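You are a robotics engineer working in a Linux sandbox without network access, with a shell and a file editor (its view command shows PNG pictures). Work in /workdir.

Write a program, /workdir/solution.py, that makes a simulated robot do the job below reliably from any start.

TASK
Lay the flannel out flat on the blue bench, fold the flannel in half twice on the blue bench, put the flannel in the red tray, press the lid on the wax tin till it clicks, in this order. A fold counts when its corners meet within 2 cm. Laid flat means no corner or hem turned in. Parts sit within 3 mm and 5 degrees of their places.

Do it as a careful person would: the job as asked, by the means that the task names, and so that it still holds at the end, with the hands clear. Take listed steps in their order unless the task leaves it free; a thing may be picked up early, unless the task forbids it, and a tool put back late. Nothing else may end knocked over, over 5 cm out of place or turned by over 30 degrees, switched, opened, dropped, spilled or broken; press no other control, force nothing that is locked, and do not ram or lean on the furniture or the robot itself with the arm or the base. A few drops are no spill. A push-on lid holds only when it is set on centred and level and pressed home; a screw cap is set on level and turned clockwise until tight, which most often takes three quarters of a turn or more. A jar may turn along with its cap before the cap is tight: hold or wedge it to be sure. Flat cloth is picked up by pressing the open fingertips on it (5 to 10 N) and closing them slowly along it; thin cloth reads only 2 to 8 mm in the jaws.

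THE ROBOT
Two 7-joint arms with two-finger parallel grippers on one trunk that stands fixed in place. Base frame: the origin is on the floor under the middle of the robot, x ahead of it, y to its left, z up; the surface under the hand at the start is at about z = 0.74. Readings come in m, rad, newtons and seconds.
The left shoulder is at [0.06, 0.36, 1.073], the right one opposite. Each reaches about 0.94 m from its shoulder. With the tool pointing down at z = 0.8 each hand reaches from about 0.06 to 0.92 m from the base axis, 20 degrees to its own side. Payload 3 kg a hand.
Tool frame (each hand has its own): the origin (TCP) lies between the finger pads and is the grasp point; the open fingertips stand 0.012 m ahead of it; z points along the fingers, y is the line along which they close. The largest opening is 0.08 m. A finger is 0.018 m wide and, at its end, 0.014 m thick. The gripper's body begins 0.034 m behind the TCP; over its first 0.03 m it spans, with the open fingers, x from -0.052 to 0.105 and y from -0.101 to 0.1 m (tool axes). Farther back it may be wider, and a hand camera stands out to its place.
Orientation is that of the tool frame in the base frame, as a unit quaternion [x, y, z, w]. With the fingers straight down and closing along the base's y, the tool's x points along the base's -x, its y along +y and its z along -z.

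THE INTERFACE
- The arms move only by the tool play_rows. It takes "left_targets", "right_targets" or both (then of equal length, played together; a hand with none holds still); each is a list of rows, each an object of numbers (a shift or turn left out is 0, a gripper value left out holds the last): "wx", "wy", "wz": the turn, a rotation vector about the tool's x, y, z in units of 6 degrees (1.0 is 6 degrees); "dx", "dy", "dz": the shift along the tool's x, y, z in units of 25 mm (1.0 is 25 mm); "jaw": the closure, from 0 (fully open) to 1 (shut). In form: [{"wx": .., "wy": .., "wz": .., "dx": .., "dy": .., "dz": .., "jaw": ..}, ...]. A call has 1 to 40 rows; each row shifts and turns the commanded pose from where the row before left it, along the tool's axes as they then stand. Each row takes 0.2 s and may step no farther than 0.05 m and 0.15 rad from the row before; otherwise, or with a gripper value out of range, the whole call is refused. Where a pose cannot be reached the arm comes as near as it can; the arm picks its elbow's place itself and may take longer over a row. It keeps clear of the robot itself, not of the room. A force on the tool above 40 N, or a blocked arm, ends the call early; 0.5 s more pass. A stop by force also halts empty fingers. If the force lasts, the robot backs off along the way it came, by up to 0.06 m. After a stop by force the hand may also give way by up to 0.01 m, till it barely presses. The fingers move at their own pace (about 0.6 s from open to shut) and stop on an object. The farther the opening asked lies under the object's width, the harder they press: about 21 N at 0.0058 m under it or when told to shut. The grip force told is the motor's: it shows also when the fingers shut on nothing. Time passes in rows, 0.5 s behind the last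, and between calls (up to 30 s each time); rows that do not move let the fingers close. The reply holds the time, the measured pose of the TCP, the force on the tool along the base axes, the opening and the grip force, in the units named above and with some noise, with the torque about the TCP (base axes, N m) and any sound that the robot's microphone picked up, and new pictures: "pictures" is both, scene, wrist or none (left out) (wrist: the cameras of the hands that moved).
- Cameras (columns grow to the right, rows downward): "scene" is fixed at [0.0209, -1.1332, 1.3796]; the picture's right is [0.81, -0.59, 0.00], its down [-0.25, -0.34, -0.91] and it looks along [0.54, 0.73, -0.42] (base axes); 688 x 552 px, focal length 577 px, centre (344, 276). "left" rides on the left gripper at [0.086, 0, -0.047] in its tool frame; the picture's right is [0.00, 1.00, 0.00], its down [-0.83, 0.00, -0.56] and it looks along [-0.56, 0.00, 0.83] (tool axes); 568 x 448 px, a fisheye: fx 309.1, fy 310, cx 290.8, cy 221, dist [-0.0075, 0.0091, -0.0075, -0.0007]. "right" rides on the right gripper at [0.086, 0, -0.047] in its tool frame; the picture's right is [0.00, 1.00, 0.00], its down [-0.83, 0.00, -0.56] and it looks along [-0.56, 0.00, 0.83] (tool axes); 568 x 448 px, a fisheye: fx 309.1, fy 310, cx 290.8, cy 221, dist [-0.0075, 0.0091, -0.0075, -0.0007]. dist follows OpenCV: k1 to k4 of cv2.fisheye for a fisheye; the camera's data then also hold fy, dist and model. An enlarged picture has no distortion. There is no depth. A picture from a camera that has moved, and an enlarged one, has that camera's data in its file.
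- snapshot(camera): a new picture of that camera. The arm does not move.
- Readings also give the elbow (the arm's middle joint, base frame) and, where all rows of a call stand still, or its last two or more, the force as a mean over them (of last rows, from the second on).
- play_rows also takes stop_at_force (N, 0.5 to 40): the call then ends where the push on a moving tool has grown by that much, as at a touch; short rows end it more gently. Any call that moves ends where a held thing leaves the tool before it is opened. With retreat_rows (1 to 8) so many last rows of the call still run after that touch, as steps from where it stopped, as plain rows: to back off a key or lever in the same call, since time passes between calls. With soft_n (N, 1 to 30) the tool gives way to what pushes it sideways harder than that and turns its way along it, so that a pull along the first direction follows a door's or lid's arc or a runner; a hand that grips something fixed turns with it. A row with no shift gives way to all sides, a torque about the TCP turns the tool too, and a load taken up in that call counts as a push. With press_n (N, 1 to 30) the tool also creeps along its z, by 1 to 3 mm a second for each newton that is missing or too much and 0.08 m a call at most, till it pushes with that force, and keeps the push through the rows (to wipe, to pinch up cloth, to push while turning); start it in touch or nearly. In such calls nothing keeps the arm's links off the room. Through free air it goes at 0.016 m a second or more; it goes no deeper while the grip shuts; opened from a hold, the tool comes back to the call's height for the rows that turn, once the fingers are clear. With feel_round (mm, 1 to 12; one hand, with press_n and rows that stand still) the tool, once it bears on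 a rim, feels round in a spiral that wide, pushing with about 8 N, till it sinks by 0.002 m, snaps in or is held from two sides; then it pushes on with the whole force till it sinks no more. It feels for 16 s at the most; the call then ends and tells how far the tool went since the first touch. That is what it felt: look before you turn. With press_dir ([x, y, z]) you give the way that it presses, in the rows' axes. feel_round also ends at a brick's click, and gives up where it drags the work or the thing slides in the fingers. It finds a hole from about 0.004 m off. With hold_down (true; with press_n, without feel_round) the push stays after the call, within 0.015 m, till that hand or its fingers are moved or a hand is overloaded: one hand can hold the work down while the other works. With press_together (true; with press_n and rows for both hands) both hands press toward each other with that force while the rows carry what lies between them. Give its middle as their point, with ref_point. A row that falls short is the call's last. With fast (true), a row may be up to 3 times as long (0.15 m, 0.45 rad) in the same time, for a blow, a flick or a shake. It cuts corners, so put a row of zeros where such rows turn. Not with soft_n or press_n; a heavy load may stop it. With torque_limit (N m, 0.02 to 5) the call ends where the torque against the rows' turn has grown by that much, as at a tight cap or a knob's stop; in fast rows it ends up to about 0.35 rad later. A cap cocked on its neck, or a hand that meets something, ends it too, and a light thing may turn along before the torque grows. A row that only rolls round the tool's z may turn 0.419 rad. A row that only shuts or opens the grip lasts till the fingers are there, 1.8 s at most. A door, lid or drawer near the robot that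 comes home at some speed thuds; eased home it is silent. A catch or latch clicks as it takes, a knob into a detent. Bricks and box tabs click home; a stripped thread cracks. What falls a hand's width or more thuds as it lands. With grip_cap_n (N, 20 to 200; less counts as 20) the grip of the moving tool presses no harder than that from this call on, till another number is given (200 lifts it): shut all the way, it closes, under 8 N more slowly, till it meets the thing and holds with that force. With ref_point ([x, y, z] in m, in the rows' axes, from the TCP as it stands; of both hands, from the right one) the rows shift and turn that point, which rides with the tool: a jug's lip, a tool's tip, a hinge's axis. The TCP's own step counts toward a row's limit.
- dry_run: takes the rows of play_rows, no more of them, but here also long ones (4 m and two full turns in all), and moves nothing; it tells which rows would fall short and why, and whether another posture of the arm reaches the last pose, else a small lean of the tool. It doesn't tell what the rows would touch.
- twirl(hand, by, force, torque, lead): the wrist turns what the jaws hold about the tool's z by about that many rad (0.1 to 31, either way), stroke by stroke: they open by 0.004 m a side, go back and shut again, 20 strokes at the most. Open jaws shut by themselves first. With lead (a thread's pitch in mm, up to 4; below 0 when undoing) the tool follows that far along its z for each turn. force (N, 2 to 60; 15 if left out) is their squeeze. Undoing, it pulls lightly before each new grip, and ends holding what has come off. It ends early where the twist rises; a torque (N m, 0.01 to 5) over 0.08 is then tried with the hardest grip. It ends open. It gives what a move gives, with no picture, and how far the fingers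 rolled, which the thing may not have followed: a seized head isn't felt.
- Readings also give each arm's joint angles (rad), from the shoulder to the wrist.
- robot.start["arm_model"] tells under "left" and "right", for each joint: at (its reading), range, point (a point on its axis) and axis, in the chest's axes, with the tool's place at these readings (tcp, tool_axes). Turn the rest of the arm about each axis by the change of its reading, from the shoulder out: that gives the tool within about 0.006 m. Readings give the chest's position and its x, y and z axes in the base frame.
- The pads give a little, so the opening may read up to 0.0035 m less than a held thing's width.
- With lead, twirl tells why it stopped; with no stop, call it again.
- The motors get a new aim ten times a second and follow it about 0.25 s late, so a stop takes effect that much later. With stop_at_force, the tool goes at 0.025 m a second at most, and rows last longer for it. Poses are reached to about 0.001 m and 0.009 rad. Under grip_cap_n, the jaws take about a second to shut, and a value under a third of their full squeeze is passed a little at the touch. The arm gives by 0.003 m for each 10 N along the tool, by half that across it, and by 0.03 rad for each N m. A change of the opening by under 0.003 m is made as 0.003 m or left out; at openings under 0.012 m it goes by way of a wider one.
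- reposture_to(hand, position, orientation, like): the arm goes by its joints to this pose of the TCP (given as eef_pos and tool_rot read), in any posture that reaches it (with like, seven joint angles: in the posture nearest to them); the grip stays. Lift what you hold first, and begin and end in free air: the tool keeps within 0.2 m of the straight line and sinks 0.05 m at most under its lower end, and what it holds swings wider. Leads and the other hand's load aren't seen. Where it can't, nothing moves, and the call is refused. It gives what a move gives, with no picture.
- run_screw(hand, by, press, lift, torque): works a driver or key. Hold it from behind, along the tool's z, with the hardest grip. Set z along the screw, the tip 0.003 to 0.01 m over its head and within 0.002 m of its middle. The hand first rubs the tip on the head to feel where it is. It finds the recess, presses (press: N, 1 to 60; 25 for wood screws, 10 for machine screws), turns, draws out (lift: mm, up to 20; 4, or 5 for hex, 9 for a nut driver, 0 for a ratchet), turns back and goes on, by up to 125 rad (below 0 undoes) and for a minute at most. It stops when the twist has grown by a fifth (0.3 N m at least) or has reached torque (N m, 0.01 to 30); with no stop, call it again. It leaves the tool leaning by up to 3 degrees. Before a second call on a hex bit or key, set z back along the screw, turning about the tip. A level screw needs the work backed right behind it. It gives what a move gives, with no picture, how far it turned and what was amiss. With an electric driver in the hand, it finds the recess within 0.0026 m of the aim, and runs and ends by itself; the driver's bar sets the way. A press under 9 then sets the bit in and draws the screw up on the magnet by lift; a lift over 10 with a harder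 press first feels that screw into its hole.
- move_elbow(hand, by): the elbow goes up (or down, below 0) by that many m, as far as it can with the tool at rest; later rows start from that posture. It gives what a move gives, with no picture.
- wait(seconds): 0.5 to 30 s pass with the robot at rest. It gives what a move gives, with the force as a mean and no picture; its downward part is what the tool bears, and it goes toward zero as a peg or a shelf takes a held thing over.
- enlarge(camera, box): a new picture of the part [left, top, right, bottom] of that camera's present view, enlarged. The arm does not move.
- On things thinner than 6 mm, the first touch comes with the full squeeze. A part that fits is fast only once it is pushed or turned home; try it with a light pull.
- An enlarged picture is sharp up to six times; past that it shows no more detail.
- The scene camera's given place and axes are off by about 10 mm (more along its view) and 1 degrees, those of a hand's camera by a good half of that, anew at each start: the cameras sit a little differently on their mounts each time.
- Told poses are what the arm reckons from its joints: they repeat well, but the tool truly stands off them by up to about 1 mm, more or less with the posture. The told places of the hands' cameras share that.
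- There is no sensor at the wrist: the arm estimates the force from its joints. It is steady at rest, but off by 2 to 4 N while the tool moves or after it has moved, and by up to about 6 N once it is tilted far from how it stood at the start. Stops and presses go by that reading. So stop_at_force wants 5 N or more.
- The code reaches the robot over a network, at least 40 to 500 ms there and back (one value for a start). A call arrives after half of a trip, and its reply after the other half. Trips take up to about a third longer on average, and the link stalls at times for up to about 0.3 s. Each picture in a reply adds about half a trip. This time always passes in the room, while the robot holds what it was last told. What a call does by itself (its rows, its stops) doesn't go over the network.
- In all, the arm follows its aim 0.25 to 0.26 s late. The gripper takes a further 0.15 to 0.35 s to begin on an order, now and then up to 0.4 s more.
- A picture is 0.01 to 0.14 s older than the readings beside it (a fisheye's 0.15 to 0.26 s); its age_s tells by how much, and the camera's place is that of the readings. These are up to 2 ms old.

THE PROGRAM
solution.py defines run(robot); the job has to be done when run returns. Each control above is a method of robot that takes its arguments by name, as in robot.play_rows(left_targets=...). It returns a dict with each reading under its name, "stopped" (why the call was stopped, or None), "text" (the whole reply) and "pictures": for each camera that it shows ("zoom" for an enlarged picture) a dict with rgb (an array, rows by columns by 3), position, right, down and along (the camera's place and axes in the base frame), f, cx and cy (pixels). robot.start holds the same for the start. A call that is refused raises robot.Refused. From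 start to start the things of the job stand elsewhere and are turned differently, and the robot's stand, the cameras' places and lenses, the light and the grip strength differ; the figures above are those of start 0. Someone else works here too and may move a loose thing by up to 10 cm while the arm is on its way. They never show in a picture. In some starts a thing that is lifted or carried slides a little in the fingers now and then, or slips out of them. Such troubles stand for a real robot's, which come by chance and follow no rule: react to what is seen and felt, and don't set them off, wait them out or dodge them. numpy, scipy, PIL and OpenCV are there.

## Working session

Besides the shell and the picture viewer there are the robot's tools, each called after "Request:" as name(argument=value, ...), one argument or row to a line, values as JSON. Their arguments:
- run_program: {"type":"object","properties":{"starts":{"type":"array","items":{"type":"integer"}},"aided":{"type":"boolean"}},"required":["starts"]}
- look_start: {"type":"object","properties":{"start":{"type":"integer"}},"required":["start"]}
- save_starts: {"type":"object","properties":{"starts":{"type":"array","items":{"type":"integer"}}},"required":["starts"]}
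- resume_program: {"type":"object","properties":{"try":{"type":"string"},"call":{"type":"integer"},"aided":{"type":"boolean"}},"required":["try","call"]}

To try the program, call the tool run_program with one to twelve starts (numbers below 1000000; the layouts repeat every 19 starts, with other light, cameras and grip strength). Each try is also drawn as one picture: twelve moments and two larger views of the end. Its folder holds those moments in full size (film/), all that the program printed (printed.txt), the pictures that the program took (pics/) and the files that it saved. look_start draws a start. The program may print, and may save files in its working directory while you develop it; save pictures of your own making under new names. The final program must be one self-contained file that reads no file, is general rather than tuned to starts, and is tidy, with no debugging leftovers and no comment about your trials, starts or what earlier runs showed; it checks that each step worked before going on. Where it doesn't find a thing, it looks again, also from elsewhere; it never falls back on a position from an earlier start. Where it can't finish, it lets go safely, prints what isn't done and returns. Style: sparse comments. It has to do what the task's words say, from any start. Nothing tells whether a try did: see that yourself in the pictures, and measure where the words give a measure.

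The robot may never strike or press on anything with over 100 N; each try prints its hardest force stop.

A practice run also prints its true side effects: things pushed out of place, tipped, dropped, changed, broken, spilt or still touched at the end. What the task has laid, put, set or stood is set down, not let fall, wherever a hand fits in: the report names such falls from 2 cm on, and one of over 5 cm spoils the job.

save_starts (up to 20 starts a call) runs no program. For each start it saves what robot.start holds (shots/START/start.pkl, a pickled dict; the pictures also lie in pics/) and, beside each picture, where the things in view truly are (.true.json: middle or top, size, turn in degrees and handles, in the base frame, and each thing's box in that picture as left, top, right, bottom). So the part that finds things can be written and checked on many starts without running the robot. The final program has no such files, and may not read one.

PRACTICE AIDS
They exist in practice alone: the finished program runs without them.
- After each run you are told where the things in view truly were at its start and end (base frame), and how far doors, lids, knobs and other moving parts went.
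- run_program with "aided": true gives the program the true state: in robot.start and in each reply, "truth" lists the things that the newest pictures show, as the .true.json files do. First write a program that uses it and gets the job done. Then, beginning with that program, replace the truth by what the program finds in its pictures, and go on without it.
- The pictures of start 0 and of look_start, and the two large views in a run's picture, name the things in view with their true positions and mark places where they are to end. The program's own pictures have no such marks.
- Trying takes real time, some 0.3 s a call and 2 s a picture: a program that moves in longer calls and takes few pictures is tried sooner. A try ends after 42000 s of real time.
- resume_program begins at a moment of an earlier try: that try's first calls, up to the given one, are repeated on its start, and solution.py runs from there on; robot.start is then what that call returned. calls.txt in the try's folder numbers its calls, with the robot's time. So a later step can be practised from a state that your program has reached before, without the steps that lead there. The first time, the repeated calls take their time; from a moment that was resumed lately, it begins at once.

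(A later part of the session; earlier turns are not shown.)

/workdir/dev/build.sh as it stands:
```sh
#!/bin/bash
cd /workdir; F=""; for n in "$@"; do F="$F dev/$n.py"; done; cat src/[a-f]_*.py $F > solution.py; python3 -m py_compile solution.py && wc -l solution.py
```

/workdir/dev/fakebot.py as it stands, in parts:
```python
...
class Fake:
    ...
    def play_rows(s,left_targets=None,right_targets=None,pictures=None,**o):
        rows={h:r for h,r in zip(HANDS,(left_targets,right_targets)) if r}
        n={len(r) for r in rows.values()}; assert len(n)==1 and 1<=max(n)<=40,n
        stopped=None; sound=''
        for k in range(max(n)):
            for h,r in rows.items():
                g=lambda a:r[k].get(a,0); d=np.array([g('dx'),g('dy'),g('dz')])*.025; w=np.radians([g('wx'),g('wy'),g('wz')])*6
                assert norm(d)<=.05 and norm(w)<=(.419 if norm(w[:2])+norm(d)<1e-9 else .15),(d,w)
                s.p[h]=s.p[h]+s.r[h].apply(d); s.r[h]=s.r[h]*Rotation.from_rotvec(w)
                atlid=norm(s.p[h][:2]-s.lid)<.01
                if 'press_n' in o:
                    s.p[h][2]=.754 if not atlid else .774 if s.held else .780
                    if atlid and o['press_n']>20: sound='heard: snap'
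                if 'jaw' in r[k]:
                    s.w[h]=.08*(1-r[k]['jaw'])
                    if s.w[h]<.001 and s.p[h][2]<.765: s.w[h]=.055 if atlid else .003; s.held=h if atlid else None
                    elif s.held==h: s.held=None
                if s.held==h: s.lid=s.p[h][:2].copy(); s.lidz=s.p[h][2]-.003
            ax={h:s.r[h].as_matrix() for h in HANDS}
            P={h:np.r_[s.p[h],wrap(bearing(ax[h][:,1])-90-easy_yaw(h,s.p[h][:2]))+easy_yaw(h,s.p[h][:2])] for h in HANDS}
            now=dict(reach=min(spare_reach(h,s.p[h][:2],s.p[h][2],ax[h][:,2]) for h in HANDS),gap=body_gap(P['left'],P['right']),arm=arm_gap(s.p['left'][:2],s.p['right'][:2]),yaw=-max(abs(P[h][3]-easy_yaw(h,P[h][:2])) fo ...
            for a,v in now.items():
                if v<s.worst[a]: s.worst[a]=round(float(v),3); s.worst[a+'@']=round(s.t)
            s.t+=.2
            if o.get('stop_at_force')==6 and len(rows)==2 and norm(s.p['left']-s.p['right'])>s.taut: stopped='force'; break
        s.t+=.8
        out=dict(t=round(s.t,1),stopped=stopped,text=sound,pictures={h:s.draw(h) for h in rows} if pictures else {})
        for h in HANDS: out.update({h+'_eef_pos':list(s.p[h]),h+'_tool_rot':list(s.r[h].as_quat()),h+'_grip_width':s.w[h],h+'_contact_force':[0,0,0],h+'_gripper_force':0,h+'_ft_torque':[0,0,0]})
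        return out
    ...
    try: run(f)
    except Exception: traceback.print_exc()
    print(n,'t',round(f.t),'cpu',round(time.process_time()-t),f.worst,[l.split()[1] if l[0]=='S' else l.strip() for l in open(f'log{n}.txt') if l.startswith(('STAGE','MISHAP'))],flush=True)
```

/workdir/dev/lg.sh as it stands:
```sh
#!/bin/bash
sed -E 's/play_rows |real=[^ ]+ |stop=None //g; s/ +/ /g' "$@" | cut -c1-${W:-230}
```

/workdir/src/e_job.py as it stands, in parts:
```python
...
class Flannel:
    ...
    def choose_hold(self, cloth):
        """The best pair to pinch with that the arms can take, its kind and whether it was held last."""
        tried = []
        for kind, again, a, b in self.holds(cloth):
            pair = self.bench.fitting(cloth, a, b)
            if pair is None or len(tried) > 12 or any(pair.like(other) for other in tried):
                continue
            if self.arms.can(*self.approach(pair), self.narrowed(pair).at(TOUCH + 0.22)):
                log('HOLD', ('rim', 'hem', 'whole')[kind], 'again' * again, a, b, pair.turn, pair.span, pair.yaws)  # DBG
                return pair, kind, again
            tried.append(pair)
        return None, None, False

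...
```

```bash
        self.last_hold = self.last_line = None

    def stow(self, cloth, corners):
        """Carries the folded flannel into the tray by the edge nearest the robot."""
        self.bench.tray = None
        self.cell.find_things()
        k = np.argmin((corners + np.roll(corners, -1, 0))[:, 0])
        a, b, c, d = np.roll(corners, -k, 0)
        along, across = unit(b - a), unit(c + d - a - b)
        pair = self.bench.fitting(cloth, *((p + along * shift + across * (BEYOND + 0.004), across) for p, shift in ((a, BESIDE), (b, -BESIDE))))
        if pair is None:
            raise GiveUp('the folded flannel is out of reach')
        self.draw(cloth, pair)  # DBG
        log('HOLD stow', pair.middle, pair.turn)  # DBG
        self.pinch(pair, cloth)
        self.carry(pair.but(middle=pair.middle + heading(pair.turn) * 0.05).at(TOUCH + 0.18), step=0.03)
        tray, turn = self.bench.tray
        above = pair.but(middle=tray, turn=turn)
        views = self.cell.views(self.carry(*self.arms.pair().sweep(above, TOUCH + 0.18, TOUCH + 0.2), rest=2, pictures='both'))
        *seen, share = self.bench.find_tray(views)
        if share > 0.35 and norm(seen[0] - tray) > 0.02:
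            tray, turn = self.bench.tray = tuple(seen)
        end = pair.but(middle=tray - heading(turn) * (CLOTH / 4 - BEYOND - 0.004), turn=turn)
        self.lay(self.track(end, -1, [(0.145, 0.16), (0.14, 0.125), (0.12, 0.095), (0.025, 0.035), (GATHER, 0.02)]), 0.015)
        self.smooth_out(end)
        self.cell.spot = tray

    def assess(self, cloth):
        """How far the flannel has come, and its corners."""
        in_tray = self.bench.to_tray(cloth.line).max() < -0.003
        for stage in sorted({FLAT, max(self.stage, FLAT), self.stage + 1}, reverse=True):
            corners = folded(cloth, min(stage, QUARTER))
            if corners is not None and in_tray == (stage == STOWED) and corners[:, 0].min() > self.bench.edge - 0.003:
                return stage, corners
        return LOOSE, None

    def do(self):
        for _ in range(MOST):
            cloth = self.cell.survey(0.002 * max(1, self.stage + 2))
            before = self.stage
            self.stage, corners = self.assess(cloth)
            log('STAGE', self.stage, 'call', self.arms.count, 'area %.2f' % (cloth.area / CLOTH ** 2))  # DBG
            if self.stage == STOWED:
                self.draw(cloth)  # DBG
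                return
            if CYCLE: self.stage = LOOSE  # DBG
            # Where the hem that was held came up double, or a fold is off, the layers have to be parted.
            self.stuck |= self.stage == LOOSE and (self.last_hold in (HEM, WHOLE_HEM) or before > LOOSE) and cloth.area < 0.62 * CLOTH ** 2
            if self.stuck and before > LOOSE: break  # DBG
            self.last_hold = None
            try:
                if self.stage == LOOSE:
                    self.spread(cloth)
                elif self.stage == QUARTER:
                    self.stow(cloth, corners)
                else:
                    self.fold(cloth, corners)
            except Mishap as mishap:
                log('MISHAP', mishap)  # DBG
                self.set_down()
        cloth = self.cell.survey(); self.draw(cloth); folded(cloth, 0)  # DBG
        raise GiveUp('the flannel would not come right')

E
sed -n '/    def draw(self, cloth, pair=None)/,$p' tmp/src_010/e_job.py >> src/e_job.py
cat > src/f_lid.py <<'E'


# ---------------------------------------------------------------- the lid

class Lid:
    HAND = 'right'
    GRIP = BENCH + 0.0145
    CARRY = GRIP + TIN_HEIGHT + 0.018
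    SEATED = GRIP + TIN_HEIGHT - 0.0075

    def __init__(self, cell):
        self.cell, self.arms, self.bench = cell, cell.arms, cell.bench
        self.yaw = 0.0

    def over(self, xy, z, **options):
        return self.arms.move({self.HAND: pose(xy, z, self.yaw)}, **options)

    def view(self, xy, z):
        return self.cell.views(self.over(xy, z, rest=2, pictures='wrist'))[0]

    def height(self):
        return self.arms.place(self.HAND)[2]

    def holding(self):
        return abs(self.arms.width(self.HAND) - 2 * LID_RADIUS) < 0.005

    def park(self):
        self.arms.move(*self.cell.route(Pair([0.42, -0.05], 0, 0.7, [0, 0]), 1.0), opening=0.08)

    def locate(self, name, find, z):
        """A thing's middle, from two opposite views, in which the camera's errors cancel."""
        near = getattr(self.bench, name)
        for _ in range(3 if near is not None else 0):
            easy, found = easy_yaw(self.HAND, near), []
            for self.yaw in sorted((easy - 90, easy + 90), key=lambda yaw: abs(yaw - self.yaw)):
                found.append(find(self.view(near, z + 0.09), near, z))
            seen = [circle[:2] for circle in found if circle is not None]
            if not seen:
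                break
            before, near = near, np.mean(seen, 0)
            log('FOUND', name, seen, near, {k: o['centre'] for k, o in self.arms.truth.items() if 'wax' in k})  # DBG
            if len(seen) == 2 and norm(seen[0] - seen[1]) < 0.012 and norm(near - before) < 0.02:
                setattr(self.bench, name, near)
                return near
        setattr(self.bench, name, None)
        self.cell.find_things()
        self.park()
        raise Mishap(f'the {name} is not to be seen')

    def in_hand(self, view):
        """The lid's ring in the tool's axes, as (x, y, radius), or None."""
        tcp = self.arms.place(self.HAND)
        circle = find_lid(view, tcp[:2], tcp[2] - self.GRIP + BENCH + LID_HEIGHT, 0.035)
        if circle is not None:
            return np.r_[self.arms.rotation(self.HAND).inv().apply([*(circle[:2] - tcp[:2]), 0])[:2], circle[2]]

    def pick_up(self, lid, tin):
        """Grips the lid; returns how it lies in the fingers."""
        easy = easy_yaw(self.HAND, (lid + tin) / 2)
        self.yaw = easy + wrap(bearing(lid - tin) - easy, 180)
        circle = find_lid(self.view(lid, BENCH + 0.07), lid, BENCH + LID_HEIGHT)
        if circle is None or norm(circle[:2] - lid) > 0.007:
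            raise Mishap('the lid has moved')
        self.over(lid, self.GRIP + 0.018)
        if self.over(lid, self.GRIP, stop_at_force=9)['stopped']:
            raise Mishap('something is in the way of the fingers')
        self.arms.jaws([self.HAND], 0, grip_cap_n=35)
        ring = self.in_hand(self.view(lid, self.GRIP + 0.002))
        if not self.holding() or ring is None or norm(ring[:2]) > 0.008:
            raise Mishap('the grip on the lid is off')
        return ring

    def check_grip(self, view, ring):
        now = self.in_hand(view) if self.holding() else None
        log('INHAND', ring, now)  # DBG
        if now is None or norm(now[:2] - ring[:2]) > 0.0012 or abs(now[2] - ring[2]) > 0.0004:
            raise Mishap('the lid has slipped')

    def set_on(self, lid, tin, ring):
        self.over(lid, self.CARRY)
        view = self.view(tin + 0.06 * heading(self.yaw), self.CARRY)
        self.check_grip(view, ring)
        circle = find_tin(view, tin, BENCH + TIN_HEIGHT)
        if circle is None or norm(circle[:2] - tin) > 0.008:
            raise Mishap('the tin has moved')
        self.check_grip(self.view(tin, self.CARRY - 0.008), ring)
        self.over(tin, self.SEATED, step=0.003, stop_at_force=6)
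        self.arms.stay([self.HAND], 4, press_n=7)
        if self.holding() and self.height() > self.SEATED + 0.002:
            self.arms.stay([self.HAND], 6, press_n=8, feel_round=3)
        if not self.holding() or self.height() > self.SEATED + 0.002:
            raise Mishap('the lid does not go on')

    def press_home(self):
        """Presses till it clicks: first in the grip, then with the shut fingers on its middle."""
        arms, hands = self.arms, [self.HAND]
        middle = arms.place(self.HAND)[:2]
        for force in (18, 30):
            if not arms.clicked:
                arms.stay(hands, 6, press_n=force)
        arms.jaws(hands, 0.075)
        self.over(middle, self.CARRY)
        if not arms.clicked:
            arms.jaws(hands, 0)
            self.over(middle, self.SEATED + 0.008, stop_at_force=9)
            arms.stay(hands, 8, press_n=30)
            if not arms.clicked:
                arms.play({self.HAND: [dict(dz=0.04)] * 8})
            self.over(middle, self.CARRY)
            arms.jaws(hands, 0.08)

    def let_go(self):
        """Puts the lid back where it lay, if it is still held."""
        if self.arms.width(self.HAND) < 0.07:
            if self.holding():
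                self.over(self.arms.place(self.HAND), self.CARRY + 0.01 if self.height() > self.GRIP + 0.01 else self.height())
                self.over(self.bench.lid, self.height())
                self.over(self.bench.lid, self.GRIP, stop_at_force=6)
            self.arms.jaws([self.HAND], 0.08)
        self.over(self.arms.place(self.HAND), max(self.height(), HOVER))

    def do(self):
        self.park()
        for _ in range(8):
            try:
                tin = self.locate('tin', find_tin, BENCH + TIN_HEIGHT)
                lid = self.locate('lid', find_lid, BENCH + LID_HEIGHT)
                ring = self.pick_up(lid, tin)
                self.arms.clicked = False
                self.set_on(lid, tin, ring)
                break
            except Mishap as mishap:
                log('MISHAP', mishap)  # DBG
                trouble = mishap
                self.let_go()
        else:
            raise GiveUp(trouble)
        self.press_home()
        top = BENCH + TIN_HEIGHT + 0.003
        if find_lid(self.view(tin, top + 0.09), tin, top) is None or not self.arms.clicked:
            raise GiveUp('the lid has not clicked home')
        log('LID DONE', {k: (o['centre'], o['tilt']) for k, o in self.arms.truth.items() if 'wax' in k})  # DBG
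        self.park()
E
python3 - <<'E'
def sub(f,a,b):
    s=open(f).read(); assert s.count(a)==1,(f,a,s.count(a)); open(f,'w').write(s.replace(a,b))
A='/workdir/src/a_core.py'
sub(A,'''    def jaws(self''','''    def stay(self, hands, rows, **options):
        return self.play({h: [dict(dx=0.0)] * rows for h in hands}, **options)

    def jaws(self''')
sub(A,'''    def toward(self''','''    def like(self, other):
        return all(norm(a[:2] - b[:2]) < 0.02 and abs(a[3] - b[3]) < 20 for a, b in zip(self.at(0).values(), other.at(0).values()))

    def toward(self''')
F='/workdir/dev/fakebot.py'
sub(F,"sound='sound: a click'","sound='heard: snap'")
sub(F,"    def wait(s,seconds)","    def dry_run(s,**k):\n        assert all(len(r)<=40 for r in k.values()); return dict(text='every row is in reach')\n    def wait(s,seconds)")
sub(F,".771 if s.held",".774 if s.held")
sub(F,"if 'stop_at_force' in o and norm(","if o.get('stop_at_force')==6 and len(rows)==2 and norm(")
sub(F,'''def lay(self,pair,way,profile,step):
    real_lay(self,pair,way,profile,step); f=self.arms.robot; f.n+=self.stage==LOOSE
''','''def lay(self,track,step):
    pair=track[-1][0]; way=np.sign((pair.middle-track[0][0].middle)@heading(pair.turn))
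    real_lay(self,track,step); f=self.arms.robot; f.n+=self.stage==LOOSE
    if self.stage==LOOSE and f.n>1: pair=pair.but(middle=pair.middle+way*heading(pair.turn)*.02)
''')
E
cat > dev/m1.py <<'E'
MOST, PREFER, CYCLE = 9, 0, False


def run(robot):
    global MOST, PREFER, CYCLE
    cell = Cell(robot)
    PREFER = which(robot) % 2
    try:
        cell.begin()
        Flannel(cell).do()
        Lid(cell).do()
    except GiveUp as e:
        print('gave up', e)
E
dev/build.sh which m1; (python3 dev/fakebot.py 0 1 2 3 4 5 6 7 8 9 & python3 dev/fakebot.py 10 11 12 13 14 15 16 17 18; wait) 2>&1 | cut -c1-330
```

```text
1414 solution.py
gave up the flannel would not come right
10 t 207 cpu 13 {'reach': 0.122, 'gap': 0.014, 'arm': 0.136, 'yaw': -96.355, 'room': 1, 'reach@': 186, 'gap@': 199, 'arm@': 199, 'yaw@': 164} ['-1', 'MISHAP a pinch has missed', '-1', 'MISHAP a pinch has missed', '-1', 'MISHAP a pinch has missed', '-1', 'MISHAP a pinch has missed', '-1', 'MISHAP a pinch has missed', '-1', 'MISHA
gave up the flannel would not come right
0 t 212 cpu 13 {'reach': 0.101, 'gap': 0.014, 'arm': 0.138, 'yaw': -125.674, 'room': 1, 'reach@': 190, 'gap@': 22, 'arm@': 22, 'yaw@': 21} ['-1', 'MISHAP a pinch has missed', '-1', 'MISHAP a pinch has missed', '-1', 'MISHAP a pinch has missed', '-1', 'MISHAP a pinch has missed', '-1', 'MISHAP a pinch has missed', '-1', 'MISHAP a
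gave up the flannel would not come right
11 t 210 cpu 13 {'reach': 0.163, 'gap': 0.014, 'arm': 0.136, 'yaw': -121.895, 'room': 1, 'reach@': 1, 'gap@': 202, 'arm@': 89, 'yaw@': 44} ['-1', 'MISHAP a pinch has missed', '-1', 'MISHAP a pinch has missed', '-1', 'MISHAP a pinch has missed', '-1', 'MISHAP a pinch has missed', '-1', 'MISHAP a pinch has missed', '-1', 'MISHAP a
gave up the flannel would not come right
1 t 207 cpu 13 {'reach': 0.159, 'gap': 0.014, 'arm': 0.135, 'yaw': -119.075, 'room': 1, 'reach@': 175, 'gap@': 21, 'arm@': 204, 'yaw@': 140} ['-1', 'MISHAP a pinch has missed', '-1', 'MISHAP a pinch has missed', '-1', 'MISHAP a pinch has missed', '-1', 'MISHAP a pinch has missed', '-1', 'MISHAP a pinch has missed', '-1', 'MISHAP
gave up the flannel would not come right
12 t 206 cpu 13 {'reach': 0.156, 'gap': 0.015, 'arm': 0.128, 'yaw': -114.934, 'room': 1, 'reach@': 172, 'gap@': 179, 'arm@': 156, 'yaw@': 9} ['-1', 'MISHAP a pinch has missed', '-1', 'MISHAP a pinch has missed', '-1', 'MISHAP a pinch has missed', '-1', 'MISHAP a pinch has missed', '-1', 'MISHAP a pinch has missed', '-1', 'MISHAP
gave up the flannel would not come right
2 t 202 cpu 13 {'reach': 0.072, 'gap': 0.016, 'arm': 0.13, 'yaw': -72.897, 'room': 1, 'reach@': 11, 'gap@': 20, 'arm@': 177, 'yaw@': 1} ['-1', 'MISHAP a pinch has missed', '-1', 'MISHAP a pinch has missed', '-1', 'MISHAP a pinch has missed', '-1', 'MISHAP a pinch has missed', '-1', 'MISHAP a pinch has missed', '-1', 'MISHAP a pi
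gave up the flannel would not come right
13 t 200 cpu 12 {'reach': 0.004, 'gap': 0.015, 'arm': 0.126, 'yaw': -79.355, 'room': 1, 'reach@': 193, 'gap@': 154, 'arm@': 42, 'yaw@': 0} ['-1', 'MISHAP a pinch has missed', '-1', 'MISHAP a pinch has missed', '-1', 'MISHAP a pinch has missed', '-1', 'MISHAP a pinch has missed', '-1', 'MISHAP a pinch has missed', '-1', 'MISHAP a
gave up the flannel would not come right
3 t 199 cpu 11 {'reach': 0.123, 'gap': 0.014, 'arm': 0.136, 'yaw': -79.665, 'room': 1, 'reach@': 105, 'gap@': 63, 'arm@': 84, 'yaw@': 0} ['-1', 'MISHAP a pinch has missed', '-1', 'MISHAP a pinch has missed', '-1', 'MISHAP a pinch has missed', '-1', 'MISHAP a pinch has missed', '-1', 'MISHAP a pinch has missed', '-1', 'MISHAP a p
gave up the flannel would not come right
14 t 195 cpu 11 {'reach': 0.091, 'gap': 0.015, 'arm': 0.129, 'yaw': -88.381, 'room': 1, 'reach@': 146, 'gap@': 62, 'arm@': 88, 'yaw@': 168} ['-1', 'MISHAP a pinch has missed', '-1', 'MISHAP a pinch has missed', '-1', 'MISHAP a pinch has missed', '-1', 'MISHAP a pinch has missed', '-1', 'MISHAP a pinch has missed', '-1', 'MISHAP 
gave up the flannel would not come right
4 t 210 cpu 13 {'reach': 0.163, 'gap': 0.014, 'arm': 0.16, 'yaw': -126.078, 'room': 1, 'reach@': 1, 'gap@': 45, 'arm@': 140, 'yaw@': 134} ['-1', 'MISHAP a pinch has missed', '-1', 'MISHAP a pinch has missed', '-1', 'MISHAP a pinch has missed', '-1', 'MISHAP a pinch has missed', '-1', 'MISHAP a pinch has missed', '-1', 'MISHAP a 
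gave up the flannel would not come right
15 t 202 cpu 14 {'reach': 0.145, 'gap': 0.015, 'arm': 0.128, 'yaw': -114.778, 'room': 1, 'reach@': 0, 'gap@': 173, 'arm@': 49, 'yaw@': 9} ['-1', 'MISHAP a pinch has missed', '-1', 'MISHAP a pinch has missed', '-1', 'MISHAP a pinch has missed', '-1', 'MISHAP a pinch has missed', '-1', 'MISHAP a pinch has missed', '-1', 'MISHAP a 
gave up the flannel would not come right
5 t 201 cpu 13 {'reach': 0.092, 'gap': 0.014, 'arm': 0.132, 'yaw': -72.897, 'room': 1, 'reach@': 98, 'gap@': 150, 'arm@': 155, 'yaw@': 1} ['-1', 'MISHAP a pinch has missed', '-1', 'MISHAP a pinch has missed', '-1', 'MISHAP a pinch has missed', '-1', 'MISHAP a pinch has missed', '-1', 'MISHAP a pinch has missed', '-1', 'MISHAP a 
gave up the flannel would not come right
16 t 211 cpu 14 {'reach': 0.021, 'gap': 0.016, 'arm': 0.142, 'yaw': -85.165, 'room': 1, 'reach@': 190, 'gap@': 139, 'arm@': 89, 'yaw@': 0} ['-1', 'MISHAP a pinch has missed', '-1', 'MISHAP a pinch has missed', '-1', 'MISHAP a pinch has missed', '-1', 'MISHAP a pinch has missed', '-1', 'MISHAP a pinch has missed', '-1', 'MISHAP a
gave up the flannel would not come right
6 t 215 cpu 13 {'reach': 0.007, 'gap': 0.017, 'arm': 0.128, 'yaw': -115.974, 'room': 1, 'reach@': 21, 'gap@': 69, 'arm@': 22, 'yaw@': 80} ['-1', 'MISHAP a pinch has missed', '-1', 'MISHAP a pinch has missed', '-1', 'MISHAP a pinch has missed', '-1', 'MISHAP a pinch has missed', '-1', 'MISHAP a pinch has missed', '-1', 'MISHAP a 
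gave up the flannel would not come right
17 t 211 cpu 13 {'reach': 0.04, 'gap': 0.029, 'arm': 0.129, 'yaw': -107.526, 'room': 1, 'reach@': 99, 'gap@': 163, 'arm@': 185, 'yaw@': 168} ['-1', 'MISHAP a pinch has missed', '-1', 'MISHAP a pinch has missed', '-1', 'MISHAP a pinch has missed', '-1', 'MISHAP a pinch has missed', '-1', 'MISHAP a pinch has missed', '-1', 'MISHAP
gave up the flannel would not come right
7 t 194 cpu 13 {'reach': 0.049, 'gap': 0.014, 'arm': 0.133, 'yaw': -90.281, 'room': 1, 'reach@': 12, 'gap@': 22, 'arm@': 168, 'yaw@': 72} ['-1', 'MISHAP a pinch has missed', '-1', 'MISHAP a pinch has missed', '-1', 'MISHAP a pinch has missed', '-1', 'MISHAP a pinch has missed', '-1', 'MISHAP a pinch has missed', '-1', 'MISHAP a 
gave up the flannel would not come right
8 t 198 cpu 12 {'reach': 0.137, 'gap': 0.027, 'arm': 0.147, 'yaw': -118.214, 'room': 1, 'reach@': 192, 'gap@': 63, 'arm@': 149, 'yaw@': 62} ['-1', 'MISHAP a pinch has missed', '-1', 'MISHAP a pinch has missed', '-1', 'MISHAP a pinch has missed', '-1', 'MISHAP a pinch has missed', '-1', 'MISHAP a pinch has missed', '-1', 'MISHAP 
gave up the flannel would not come right
18 t 221 cpu 13 {'reach': 0.084, 'gap': 0.017, 'arm': 0.128, 'yaw': -136.302, 'room': 1, 'reach@': 32, 'gap@': 69, 'arm@': 147, 'yaw@': 82} ['-1', 'MISHAP a pinch has missed', '-1', 'MISHAP a pinch has missed', '-1', 'MISHAP a pinch has missed', '-1', 'MISHAP a pinch has missed', '-1', 'MISHAP a pinch has missed', '-1', 'MISHAP 
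gave up the flannel would not come right
9 t 198 cpu 12 {'reach': 0.143, 'gap': 0.015, 'arm': 0.135, 'yaw': -89.75, 'room': 1, 'reach@': 148, 'gap@': 190, 'arm@': 173, 'yaw@': 92} ['-1', 'MISHAP a pinch has missed', '-1', 'MISHAP a pinch has missed', '-1', 'MISHAP a pinch has missed', '-1', 'MISHAP a pinch has missed', '-1', 'MISHAP a pinch has missed', '-1', 'MISHAP a
```

```bash
cd /workdir; sed -i "s/h+'_gripper_force':0,/h+'_gripper_force':30,h+'_elbow':[0,0,0],/; s/h+'_contact_force':\[0,0,0\]/h+'_contact_force':[0,0,7*('press_n' in o)]/" dev/fakebot.py
sed -i "s/f.worst,\[l.split/*[f'{k}={v}' for k,v in f.worst.items() if '@' not in k],*[l.split/; s/else l.strip() for/else l.strip()[7:30] for/; s/('STAGE','MISHAP')/('STAGE','MISHAP','LID DONE')/" dev/fakebot.py
(python3 dev/fakebot.py 0 1 2 3 4 5 6 7 8 9 & python3 dev/fakebot.py 10 11 12 13 14 15 16 17 18; wait) 2>&1 | cut -c1-170
```

```text
Traceback (most recent call last):
  File "/workdir/dev/fakebot.py", line 75, in <module>
    try: run(f)
         ~~~^^^
  File "/workdir/solution.py", line 1411, in run
    Flannel(cell).do()
    ~~~~~~~~~~~~~~~~^^
  File "/workdir/solution.py", line 1230, in do
    self.spread(cloth)
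    ~~~~~~~~~~~^^^^^^^
  File "/workdir/solution.py", line 1129, in spread
    log('LAY way', way, 'edge' * over_edge, end.middle, end.turn, 'from', track[0][0].middle)  # DBG
                        ~~~~~~~^~~~~~~~~~~
TypeError: can't multiply sequence by non-int of type 'numpy.bool'
10 t 24 cpu 5 reach=0.12 gap=0.039 arm=0.145 yaw=-78.489 room=1 -1
Traceback (most recent call last):
  File "/workdir/dev/fakebot.py", line 75, in <module>
    try: run(f)
         ~~~^^^
  File "/workdir/solution.py", line 1411, in run
    Flannel(cell).do()
    ~~~~~~~~~~~~~~~~^^
  File "/workdir/solution.py", line 1230, in do
    self.spread(cloth)
    ~~~~~~~~~~~^^^^^^^
  File "/workdir/solution.py", line 1129, in spread
    log('LAY way', way, 'edge' * over_edge, end.middle, end.turn, 'from', track[0][0].middle)  # DBG
                        ~~~~~~~^~~~~~~~~~~
TypeError: can't multiply sequence by non-int of type 'numpy.bool'
0 t 28 cpu 5 reach=0.116 gap=0.014 arm=0.138 yaw=-125.674 room=1 -1
Traceback (most recent call last):
  File "/workdir/dev/fakebot.py", line 75, in <module>
    try: run(f)
         ~~~^^^
  File "/workdir/solution.py", line 1411, in run
    Flannel(cell).do()
    ~~~~~~~~~~~~~~~~^^
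  File "/workdir/solution.py", line 1230, in do
    self.spread(cloth)
    ~~~~~~~~~~~^^^^^^^
  File "/workdir/solution.py", line 1129, in spread
    log('LAY way', way, 'edge' * over_edge, end.middle, end.turn, 'from', track[0][0].middle)  # DBG
                        ~~~~~~~^~~~~~~~~~~
TypeError: can't multiply sequence by non-int of type 'numpy.bool'
11 t 24 cpu 5 reach=0.14 gap=0.072 arm=0.21 yaw=-72.897 room=1 -1
Traceback (most recent call last):
  File "/workdir/dev/fakebot.py", line 75, in <module>
    try: run(f)
         ~~~^^^
  File "/workdir/solution.py", line 1411, in run
    Flannel(cell).do()
    ~~~~~~~~~~~~~~~~^^
  File "/workdir/solution.py", line 1230, in do
    self.spread(cloth)
    ~~~~~~~~~~~^^^^^^^
  File "/workdir/solution.py", line 1129, in spread
    log('LAY way', way, 'edge' * over_edge, end.middle, end.turn, 'from', track[0][0].middle)  # DBG
                        ~~~~~~~^~~~~~~~~~~
TypeError: can't multiply sequence by non-int of type 'numpy.bool'
1 t 26 cpu 5 reach=0.126 gap=0.014 arm=0.135 yaw=-72.897 room=1 -1
Traceback (most recent call last):
  File "/workdir/dev/fakebot.py", line 75, in <module>
    try: run(f)
         ~~~^^^
  File "/workdir/solution.py", line 1411, in run
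    Flannel(cell).do()
    ~~~~~~~~~~~~~~~~^^
  File "/workdir/solution.py", line 1230, in do
    self.spread(cloth)
    ~~~~~~~~~~~^^^^^^^
  File "/workdir/solution.py", line 1129, in spread
    log('LAY way', way, 'edge' * over_edge, end.middle, end.turn, 'from', track[0][0].middle)  # DBG
                        ~~~~~~~^~~~~~~~~~~
TypeError: can't multiply sequence by non-int of type 'numpy.bool'
12 t 27 cpu 5 reach=0.128 gap=0.028 arm=0.14 yaw=-114.934 room=1 -1
Traceback (most recent call last):
  File "/workdir/dev/fakebot.py", line 75, in <module>
    try: run(f)
         ~~~^^^
  File "/workdir/solution.py", line 1411, in run
    Flannel(cell).do()
    ~~~~~~~~~~~~~~~~^^
  File "/workdir/solution.py", line 1230, in do
    self.spread(cloth)
    ~~~~~~~~~~~^^^^^^^
  File "/workdir/solution.py", line 1129, in spread
    log('LAY way', way, 'edge' * over_edge, end.middle, end.turn, 'from', track[0][0].middle)  # DBG
                        ~~~~~~~^~~~~~~~~~~
TypeError: can't multiply sequence by non-int of type 'numpy.bool'
2 t 26 cpu 6 reach=0.072 gap=0.016 arm=0.132 yaw=-72.897 room=1 -1
Traceback (most recent call last):
  File "/workdir/dev/fakebot.py", line 75, in <module>
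    try: run(f)
         ~~~^^^
  File "/workdir/solution.py", line 1411, in run
    Flannel(cell).do()
    ~~~~~~~~~~~~~~~~^^
  File "/workdir/solution.py", line 1230, in do
    self.spread(cloth)
    ~~~~~~~~~~~^^^^^^^
  File "/workdir/solution.py", line 1129, in spread
    log('LAY way', way, 'edge' * over_edge, end.middle, end.turn, 'from', track[0][0].middle)  # DBG
                        ~~~~~~~^~~~~~~~~~~
TypeError: can't multiply sequence by non-int of type 'numpy.bool'
13 t 24 cpu 5 reach=0.005 gap=0.092 arm=0.18 yaw=-79.355 room=1 -1
Traceback (most recent call last):
  File "/workdir/dev/fakebot.py", line 75, in <module>
    try: run(f)
         ~~~^^^
  File "/workdir/solution.py", line 1411, in run
    Flannel(cell).do()
    ~~~~~~~~~~~~~~~~^^
  File "/workdir/solution.py", line 1230, in do
    self.spread(cloth)
    ~~~~~~~~~~~^^^^^^^
  File "/workdir/solution.py", line 1129, in spread
    log('LAY way', way, 'edge' * over_edge, end.middle, end.turn, 'from', track[0][0].middle)  # DBG
                        ~~~~~~~^~~~~~~~~~~
TypeError: can't multiply sequence by non-int of type 'numpy.bool'
3 t 25 cpu 4 reach=0.118 gap=0.02 arm=0.168 yaw=-79.665 room=1 -1
Traceback (most recent call last):
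  File "/workdir/dev/fakebot.py", line 75, in <module>
    try: run(f)
         ~~~^^^
  File "/workdir/solution.py", line 1411, in run
    Flannel(cell).do()
    ~~~~~~~~~~~~~~~~^^
  File "/workdir/solution.py", line 1230, in do
    self.spread(cloth)
    ~~~~~~~~~~~^^^^^^^
  File "/workdir/solution.py", line 1129, in spread
    log('LAY way', way, 'edge' * over_edge, end.middle, end.turn, 'from', track[0][0].middle)  # DBG
                        ~~~~~~~^~~~~~~~~~~
TypeError: can't multiply sequence by non-int of type 'numpy.bool'
14 t 24 cpu 4 reach=0.11 gap=0.049 arm=0.157 yaw=-83.233 room=1 -1
Traceback (most recent call last):
  File "/workdir/dev/fakebot.py", line 75, in <module>
    try: run(f)
         ~~~^^^
  File "/workdir/solution.py", line 1411, in run
    Flannel(cell).do()
    ~~~~~~~~~~~~~~~~^^
  File "/workdir/solution.py", line 1230, in do
    self.spread(cloth)
    ~~~~~~~~~~~^^^^^^^
  File "/workdir/solution.py", line 1129, in spread
    log('LAY way', way, 'edge' * over_edge, end.middle, end.turn, 'from', track[0][0].middle)  # DBG
                        ~~~~~~~^~~~~~~~~~~
TypeError: can't multiply sequence by non-int of type 'numpy.bool'
4 t 26 cpu 5 reach=0.134 gap=0.049 arm=0.173 yaw=-109.03 room=1 -1
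Traceback (most recent call last):
  File "/workdir/dev/fakebot.py", line 75, in <module>
    try: run(f)
         ~~~^^^
  File "/workdir/solution.py", line 1411, in run
    Flannel(cell).do()
    ~~~~~~~~~~~~~~~~^^
  File "/workdir/solution.py", line 1230, in do
    self.spread(cloth)
    ~~~~~~~~~~~^^^^^^^
  File "/workdir/solution.py", line 1129, in spread
    log('LAY way', way, 'edge' * over_edge, end.middle, end.turn, 'from', track[0][0].middle)  # DBG
                        ~~~~~~~^~~~~~~~~~~
TypeError: can't multiply sequence by non-int of type 'numpy.bool'
15 t 27 cpu 5 reach=0.133 gap=0.071 arm=0.144 yaw=-114.767 room=1 -1
Traceback (most recent call last):
  File "/workdir/dev/fakebot.py", line 75, in <module>
    try: run(f)
         ~~~^^^
  File "/workdir/solution.py", line 1411, in run
    Flannel(cell).do()
    ~~~~~~~~~~~~~~~~^^
  File "/workdir/solution.py", line 1230, in do
    self.spread(cloth)
    ~~~~~~~~~~~^^^^^^^
  File "/workdir/solution.py", line 1129, in spread
    log('LAY way', way, 'edge' * over_edge, end.middle, end.turn, 'from', track[0][0].middle)  # DBG
                        ~~~~~~~^~~~~~~~~~~
TypeError: can't multiply sequence by non-int of type 'numpy.bool'
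5 t 25 cpu 5 reach=0.093 gap=0.037 arm=0.141 yaw=-72.897 room=1 -1
Traceback (most recent call last):
  File "/workdir/dev/fakebot.py", line 75, in <module>
    try: run(f)
         ~~~^^^
  File "/workdir/solution.py", line 1411, in run
    Flannel(cell).do()
    ~~~~~~~~~~~~~~~~^^
  File "/workdir/solution.py", line 1230, in do
    self.spread(cloth)
    ~~~~~~~~~~~^^^^^^^
  File "/workdir/solution.py", line 1129, in spread
    log('LAY way', way, 'edge' * over_edge, end.middle, end.turn, 'from', track[0][0].middle)  # DBG
                        ~~~~~~~^~~~~~~~~~~
TypeError: can't multiply sequence by non-int of type 'numpy.bool'
16 t 25 cpu 5 reach=0.031 gap=0.11 arm=0.193 yaw=-85.165 room=1 -1
Traceback (most recent call last):
  File "/workdir/dev/fakebot.py", line 75, in <module>
    try: run(f)
         ~~~^^^
  File "/workdir/solution.py", line 1411, in run
    Flannel(cell).do()
    ~~~~~~~~~~~~~~~~^^
  File "/workdir/solution.py", line 1230, in do
    self.spread(cloth)
    ~~~~~~~~~~~^^^^^^^
  File "/workdir/solution.py", line 1129, in spread
    log('LAY way', way, 'edge' * over_edge, end.middle, end.turn, 'from', track[0][0].middle)  # DBG
                        ~~~~~~~^~~~~~~~~~~
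TypeError: can't multiply sequence by non-int of type 'numpy.bool'
6 t 27 cpu 5 reach=0.007 gap=0.051 arm=0.128 yaw=-75.184 room=1 -1
Traceback (most recent call last):
  File "/workdir/dev/fakebot.py", line 75, in <module>
    try: run(f)
         ~~~^^^
  File "/workdir/solution.py", line 1411, in run
    Flannel(cell).do()
    ~~~~~~~~~~~~~~~~^^
  File "/workdir/solution.py", line 1230, in do
    self.spread(cloth)
    ~~~~~~~~~~~^^^^^^^
  File "/workdir/solution.py", line 1129, in spread
    log('LAY way', way, 'edge' * over_edge, end.middle, end.turn, 'from', track[0][0].middle)  # DBG
                        ~~~~~~~^~~~~~~~~~~
TypeError: can't multiply sequence by non-int of type 'numpy.bool'
17 t 25 cpu 5 reach=0.061 gap=0.118 arm=0.163 yaw=-90.573 room=1 -1
Traceback (most recent call last):
  File "/workdir/dev/fakebot.py", line 75, in <module>
    try: run(f)
         ~~~^^^
  File "/workdir/solution.py", line 1411, in run
    Flannel(cell).do()
    ~~~~~~~~~~~~~~~~^^
  File "/workdir/solution.py", line 1230, in do
    self.spread(cloth)
    ~~~~~~~~~~~^^^^^^^
  File "/workdir/solution.py", line 1129, in spread
    log('LAY way', way, 'edge' * over_edge, end.middle, end.turn, 'from', track[0][0].middle)  # DBG
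                        ~~~~~~~^~~~~~~~~~~
TypeError: can't multiply sequence by non-int of type 'numpy.bool'
7 t 27 cpu 5 reach=0.056 gap=0.037 arm=0.13 yaw=-88.122 room=1 -1
Traceback (most recent call last):
  File "/workdir/dev/fakebot.py", line 75, in <module>
    try: run(f)
         ~~~^^^
  File "/workdir/solution.py", line 1411, in run
    Flannel(cell).do()
    ~~~~~~~~~~~~~~~~^^
  File "/workdir/solution.py", line 1230, in do
    self.spread(cloth)
    ~~~~~~~~~~~^^^^^^^
  File "/workdir/solution.py", line 1129, in spread
    log('LAY way', way, 'edge' * over_edge, end.middle, end.turn, 'from', track[0][0].middle)  # DBG
                        ~~~~~~~^~~~~~~~~~~
TypeError: can't multiply sequence by non-int of type 'numpy.bool'
18 t 26 cpu 5 reach=0.139 gap=0.106 arm=0.152 yaw=-105.084 room=1 -1
Traceback (most recent call last):
  File "/workdir/dev/fakebot.py", line 75, in <module>
    try: run(f)
         ~~~^^^
  File "/workdir/solution.py", line 1411, in run
    Flannel(cell).do()
    ~~~~~~~~~~~~~~~~^^
  File "/workdir/solution.py", line 1230, in do
    self.spread(cloth)
    ~~~~~~~~~~~^^^^^^^
  File "/workdir/solution.py", line 1129, in spread
    log('LAY way', way, 'edge' * over_edge, end.middle, end.turn, 'from', track[0][0].middle)  # DBG
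                        ~~~~~~~^~~~~~~~~~~
TypeError: can't multiply sequence by non-int of type 'numpy.bool'
8 t 25 cpu 5 reach=0.13 gap=0.07 arm=0.182 yaw=-72.897 room=1 -1
Traceback (most recent call last):
  File "/workdir/dev/fakebot.py", line 75, in <module>
    try: run(f)
         ~~~^^^
  File "/workdir/solution.py", line 1411, in run
    Flannel(cell).do()
    ~~~~~~~~~~~~~~~~^^
  File "/workdir/solution.py", line 1230, in do
    self.spread(cloth)
    ~~~~~~~~~~~^^^^^^^
  File "/workdir/solution.py", line 1129, in spread
    log('LAY way', way, 'edge' * over_edge, end.middle, end.turn, 'from', track[0][0].middle)  # DBG
                        ~~~~~~~^~~~~~~~~~~
TypeError: can't multiply sequence by non-int of type 'numpy.bool'
9 t 24 cpu 5 reach=0.13 gap=0.033 arm=0.183 yaw=-72.897 room=1 -1
```

```bash
cd /workdir; sed -i "s/'edge' \* over_edge/'edge' * bool(over_edge)/; s/'again' \* again/'again' * bool(again)/" src/e_job.py
sed -i "s/except Exception: traceback.print_exc()/except Exception: print(traceback.format_exc()[-420:]); sys.exit()/" dev/fakebot.py
cat > dev/fk.sh <<'E'
#!/bin/bash
cd /workdir; (python3 dev/fakebot.py 0 1 2 3 4 5 6 7 8 9 & python3 dev/fakebot.py 10 11 12 13 14 15 16 17 18; wait) 2>&1 | sed 's/ room=1//' | cut -c1-${W:-150} | head -${N:-26}
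E
chmod +x dev/fk.sh; dev/build.sh which m1; dev/fk.sh
```

```text
1414 solution.py
10 t 218 cpu 14 reach=0.005 gap=0.017 arm=0.135 yaw=-98.937 -1 -1 -1 0 1 2 3 E {}
0 t 219 cpu 15 reach=0.008 gap=0.017 arm=0.135 yaw=-108.532 -1 -1 -1 0 1 2 3 E {}
1 t 217 cpu 13 reach=0.005 gap=0.014 arm=0.135 yaw=-90.373 -1 -1 -1 0 1 2 3 E {}
11 t 279 cpu 17 reach=0.001 gap=0.031 arm=0.135 yaw=-122.294 -1 -1 -1 -1 -1 0 1 2 3 E {}
2 t 216 cpu 14 reach=0.013 gap=0.016 arm=0.135 yaw=-103.43 -1 -1 -1 0 1 2 3 E {}
12 t 223 cpu 13 reach=0.008 gap=0.016 arm=0.135 yaw=-114.933 -1 -1 -1 0 1 2 3 E {}
3 t 271 cpu 17 reach=-0.039 gap=0.031 arm=0.135 yaw=-90.0 -1 -1 -1 -1 -1 0 1 2 3 E {}
13 t 272 cpu 17 reach=0.005 gap=0.031 arm=0.135 yaw=-107.843 -1 -1 -1 -1 -1 0 1 2 3 E {}
14 t 221 cpu 13 reach=-0.04 gap=0.015 arm=0.135 yaw=-95.399 -1 -1 -1 0 1 2 3 E {}
4 t 222 cpu 16 reach=0.011 gap=0.017 arm=0.135 yaw=-110.238 -1 -1 -1 0 1 2 3 E {}
5 t 218 cpu 16 reach=0.011 gap=0.031 arm=0.135 yaw=-90.975 -1 -1 -1 0 1 2 3 E {}
15 t 218 cpu 16 reach=0.012 gap=0.031 arm=0.135 yaw=-114.779 -1 -1 -1 0 1 2 3 E {}
6 t 223 cpu 15 reach=0.007 gap=0.017 arm=0.128 yaw=-107.597 -1 -1 -1 0 1 2 3 E {}
16 t 218 cpu 15 reach=0.01 gap=0.016 arm=0.135 yaw=-108.104 -1 -1 -1 0 1 2 3 E {}
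7 t 217 cpu 15 reach=0.012 gap=0.014 arm=0.135 yaw=-90.0 -1 -1 -1 0 1 2 3 E {}
17 t 212 cpu 15 reach=0.008 gap=0.031 arm=0.135 yaw=-100.696 -1 -1 -1 0 1 2 3 E {}
8 t 215 cpu 14 reach=0.005 gap=0.016 arm=0.135 yaw=-99.517 -1 -1 -1 0 1 2 3 E {}
18 t 224 cpu 15 reach=0.016 gap=0.015 arm=0.135 yaw=-105.084 -1 -1 -1 0 1 2 3 E {}
9 t 215 cpu 14 reach=0.005 gap=0.031 arm=0.135 yaw=-97.419 -1 -1 -1 0 1 2 3 E {}
```

```bash
cd /workdir; sed -i "s/ if '@' not in k\]/ if '@' not in k or k=='reach@']/" dev/fakebot.py; python3 dev/fakebot.py 3 14; grep -E "^(#|LAY|HOLD|SITE)" tmp/fake/log14.txt | W=130 dev/lg.sh | sed -E 's/F\[[^]]*\] w[^ ]+ g[^ ]+//g' | grep -A3 -E "^(LAY|HOLD)" | grep -v '^--' | head -40
```

```text
3 t 273 cpu 17 reach=-0.041 gap=0.02 arm=0.135 yaw=-90.0 room=1 reach@=167 -1 -1 -1 -1 -1 0 1 2 3 E {}
14 t 219 cpu 13 reach=-0.041 gap=0.017 arm=0.135 yaw=-96.01 room=1 reach@=112 -1 -1 -1 0 1 2 3 E {}
HOLD rim (array([ 0.5874, -0.053 ]), array([1., 0.])) (array([ 0.5514, -0.215 ]), array([1., 0.])) -12.528807709151522 0.165951800
#5 t=8.8 l:[ 0.5874 -0.053 0.84 -90. 0. ]  r:[ 0.5514 -0.215 0.84 90. 0. ]  [0 0 0] [0 0
#6 t=10.2 l:[ 0.5874 -0.053 0.766 -90. 0. ]  r:[ 0.5514 -0.215 0.766 90. 0. ] 
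#7 t=11.6 l:[ 0.5874 -0.053 0.754 -90. 0. ]  r:[ 0.5514 -0.215 0.754 90. 0. ] 
LAY way 1 [ 0.736 -0.174] 4 from [ 0.3878 -0.1983]
#14 t=26.2 l:[ 0.3736 0.0051 1.079 -73.4712 0. ]  r:[ 0.402 -0.4018 1.079 106.5288 -0. ] 
#15 t=30.2 l:[ 0.6716 0.026 0.762 -73.4712 0. ]  r:[ 0.7001 -0.381 0.762 106.5288 -0. ] 
#16 t=31.2 l:[ 0.6716 0.026 0.762 -73.4712 0. ]  r:[ 0.7001 -0.381 0.762 106.5288 -0. ] 
HOLD hem (array([ 0.4997, -0.1767]), array([0.707 , 0.7072])) (array([ 0.6906, -0.355 ]), array([ 0.7783, -0.6279])) 46.9455963625
#19 t=36.4 l:[ 0.4997 -0.1767 0.84 -44.9952 0. ]  r:[ 0.6906 -0.355 0.84 51.1052 0. ]  [
#20 t=37.8 l:[ 0.4997 -0.1767 0.766 -44.9952 0. ]  r:[ 0.6906 -0.355 0.766 51.1052 0. ] 
#21 t=39.2 l:[ 0.4997 -0.1767 0.754 -44.9952 0. ]  r:[ 0.6906 -0.355 0.754 51.1052 0. ] 
LAY way -1 [ 0.448 -0.12 ] 0 from [ 0.878 -0.12 ]
#29 t=51.8 l:[ 0.878 0.0031 1.079 -91.9408 40. ]  r:[ 0.878 -0.2431 1.079 4.1596 20. ]  
#30 t=56.4 l:[ 0.4702 0.0031 0.762 -91.9408 0. ]  r:[ 0.4702 -0.2431 0.762 4.1596 0. ] 
#31 t=57.6 l:[ 0.4702 0.0031 0.754 -91.9408 -0. ]  r:[ 0.4702 -0.2431 0.754 4.1596 0. ] 
HOLD whole (array([ 0.7561, -0.2516]), array([0., 1.])) (array([0.7561, 0.0113]), array([ 0., -1.])) 2.1478962054288786e-05 0.2629
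#37 t=68.8 l:[0.7561 0.0113 0.84 0.0001 0. ]  r:[ 0.7561 -0.2516 0.84 -0.0002 0. ]  [0 0
#38 t=70.2 l:[0.7561 0.0113 0.766 0.0001 0. ]  r:[ 0.7561 -0.2516 0.766 -0.0002 0. ] 
#39 t=71.6 l:[0.7561 0.0113 0.754 0.0001 0. ]  r:[ 0.7561 -0.2516 0.754 -0.0002 0. ] 
LAY way 1 edge [ 0.742 -0.132] 0 from [ 0.362 -0.132]
#47 t=83.2 l:[ 0.362 -0.0131 1.124 0.0001 0. ]  r:[ 0.362 -0.2509 1.124 -0.0003 0. ]  [0
#48 t=88.8 l:[ 0.722 -0.0131 0.762 0.0001 0. ]  r:[ 0.722 -0.2509 0.762 -0.0003 0. ] 
#49 t=90.0 l:[ 0.722 -0.0131 0.754 0.0001 0. ]  r:[ 0.722 -0.2509 0.754 -0.0003 0. ] 
HOLD fold 0 [ 0.5919 -0.132 ] -0.003264204892559519 to [ 0.61 -0.03] -70
#55 t=100.4 l:[ 0.5919 0.0204 0.84 -90.0033 -0. ]  r:[ 0.5919 -0.2843 0.84 89.9967 0. ] 
#56 t=101.8 l:[ 0.5919 0.0204 0.766 -90.0033 -0. ]  r:[ 0.5919 -0.2843 0.766 89.9967 0. ] F[0, 0, 0] w0.045 g
#57 t=103.2 l:[ 0.5919 0.0204 0.754 -90.0033 -0. ]  r:[ 0.5919 -0.2843 0.754 89.9967 0. ] F[0, 0, 0] w0.045 g
HOLD fold 1 [ 0.6388 -0.0945] 19.98486844188625 to [ 0.478 -0.126] 0
#67 t=123.2 l:[ 0.6151 -0.0295 0.84 -70.0151 0. ]  r:[ 0.6624 -0.1596 0.84 109.9849 -0. ] F[0, 0, 0] w0.045 g
#68 t=124.6 l:[ 0.6151 -0.0295 0.766 -70.0151 0. ]  r:[ 0.6624 -0.1596 0.766 109.9849 -0. ] F[0, 0, 0] w0.045
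#69 t=126.0 l:[ 0.6151 -0.0295 0.754 -70.0151 0. ]  r:[ 0.6624 -0.1596 0.754 109.9849 -0. ] F[0, 0, 0] w0.045
HOLD stow [ 0.504 -0.1261] -2.941601451311726e-08
#79 t=148.0 l:[ 0.504 -0.0587 0.84 -90.0058 -0. ]  r:[ 0.504 -0.1934 0.84 89.9942 0. ]  
#80 t=149.4 l:[ 0.504 -0.0587 0.766 -90.0058 -0. ]  r:[ 0.504 -0.1934 0.766 89.9942 0. ] 
#81 t=150.8 l:[ 0.504 -0.0587 0.754 -90.0058 -0. ]  r:[ 0.504 -0.1934 0.754 89.9942 0. ] 
```

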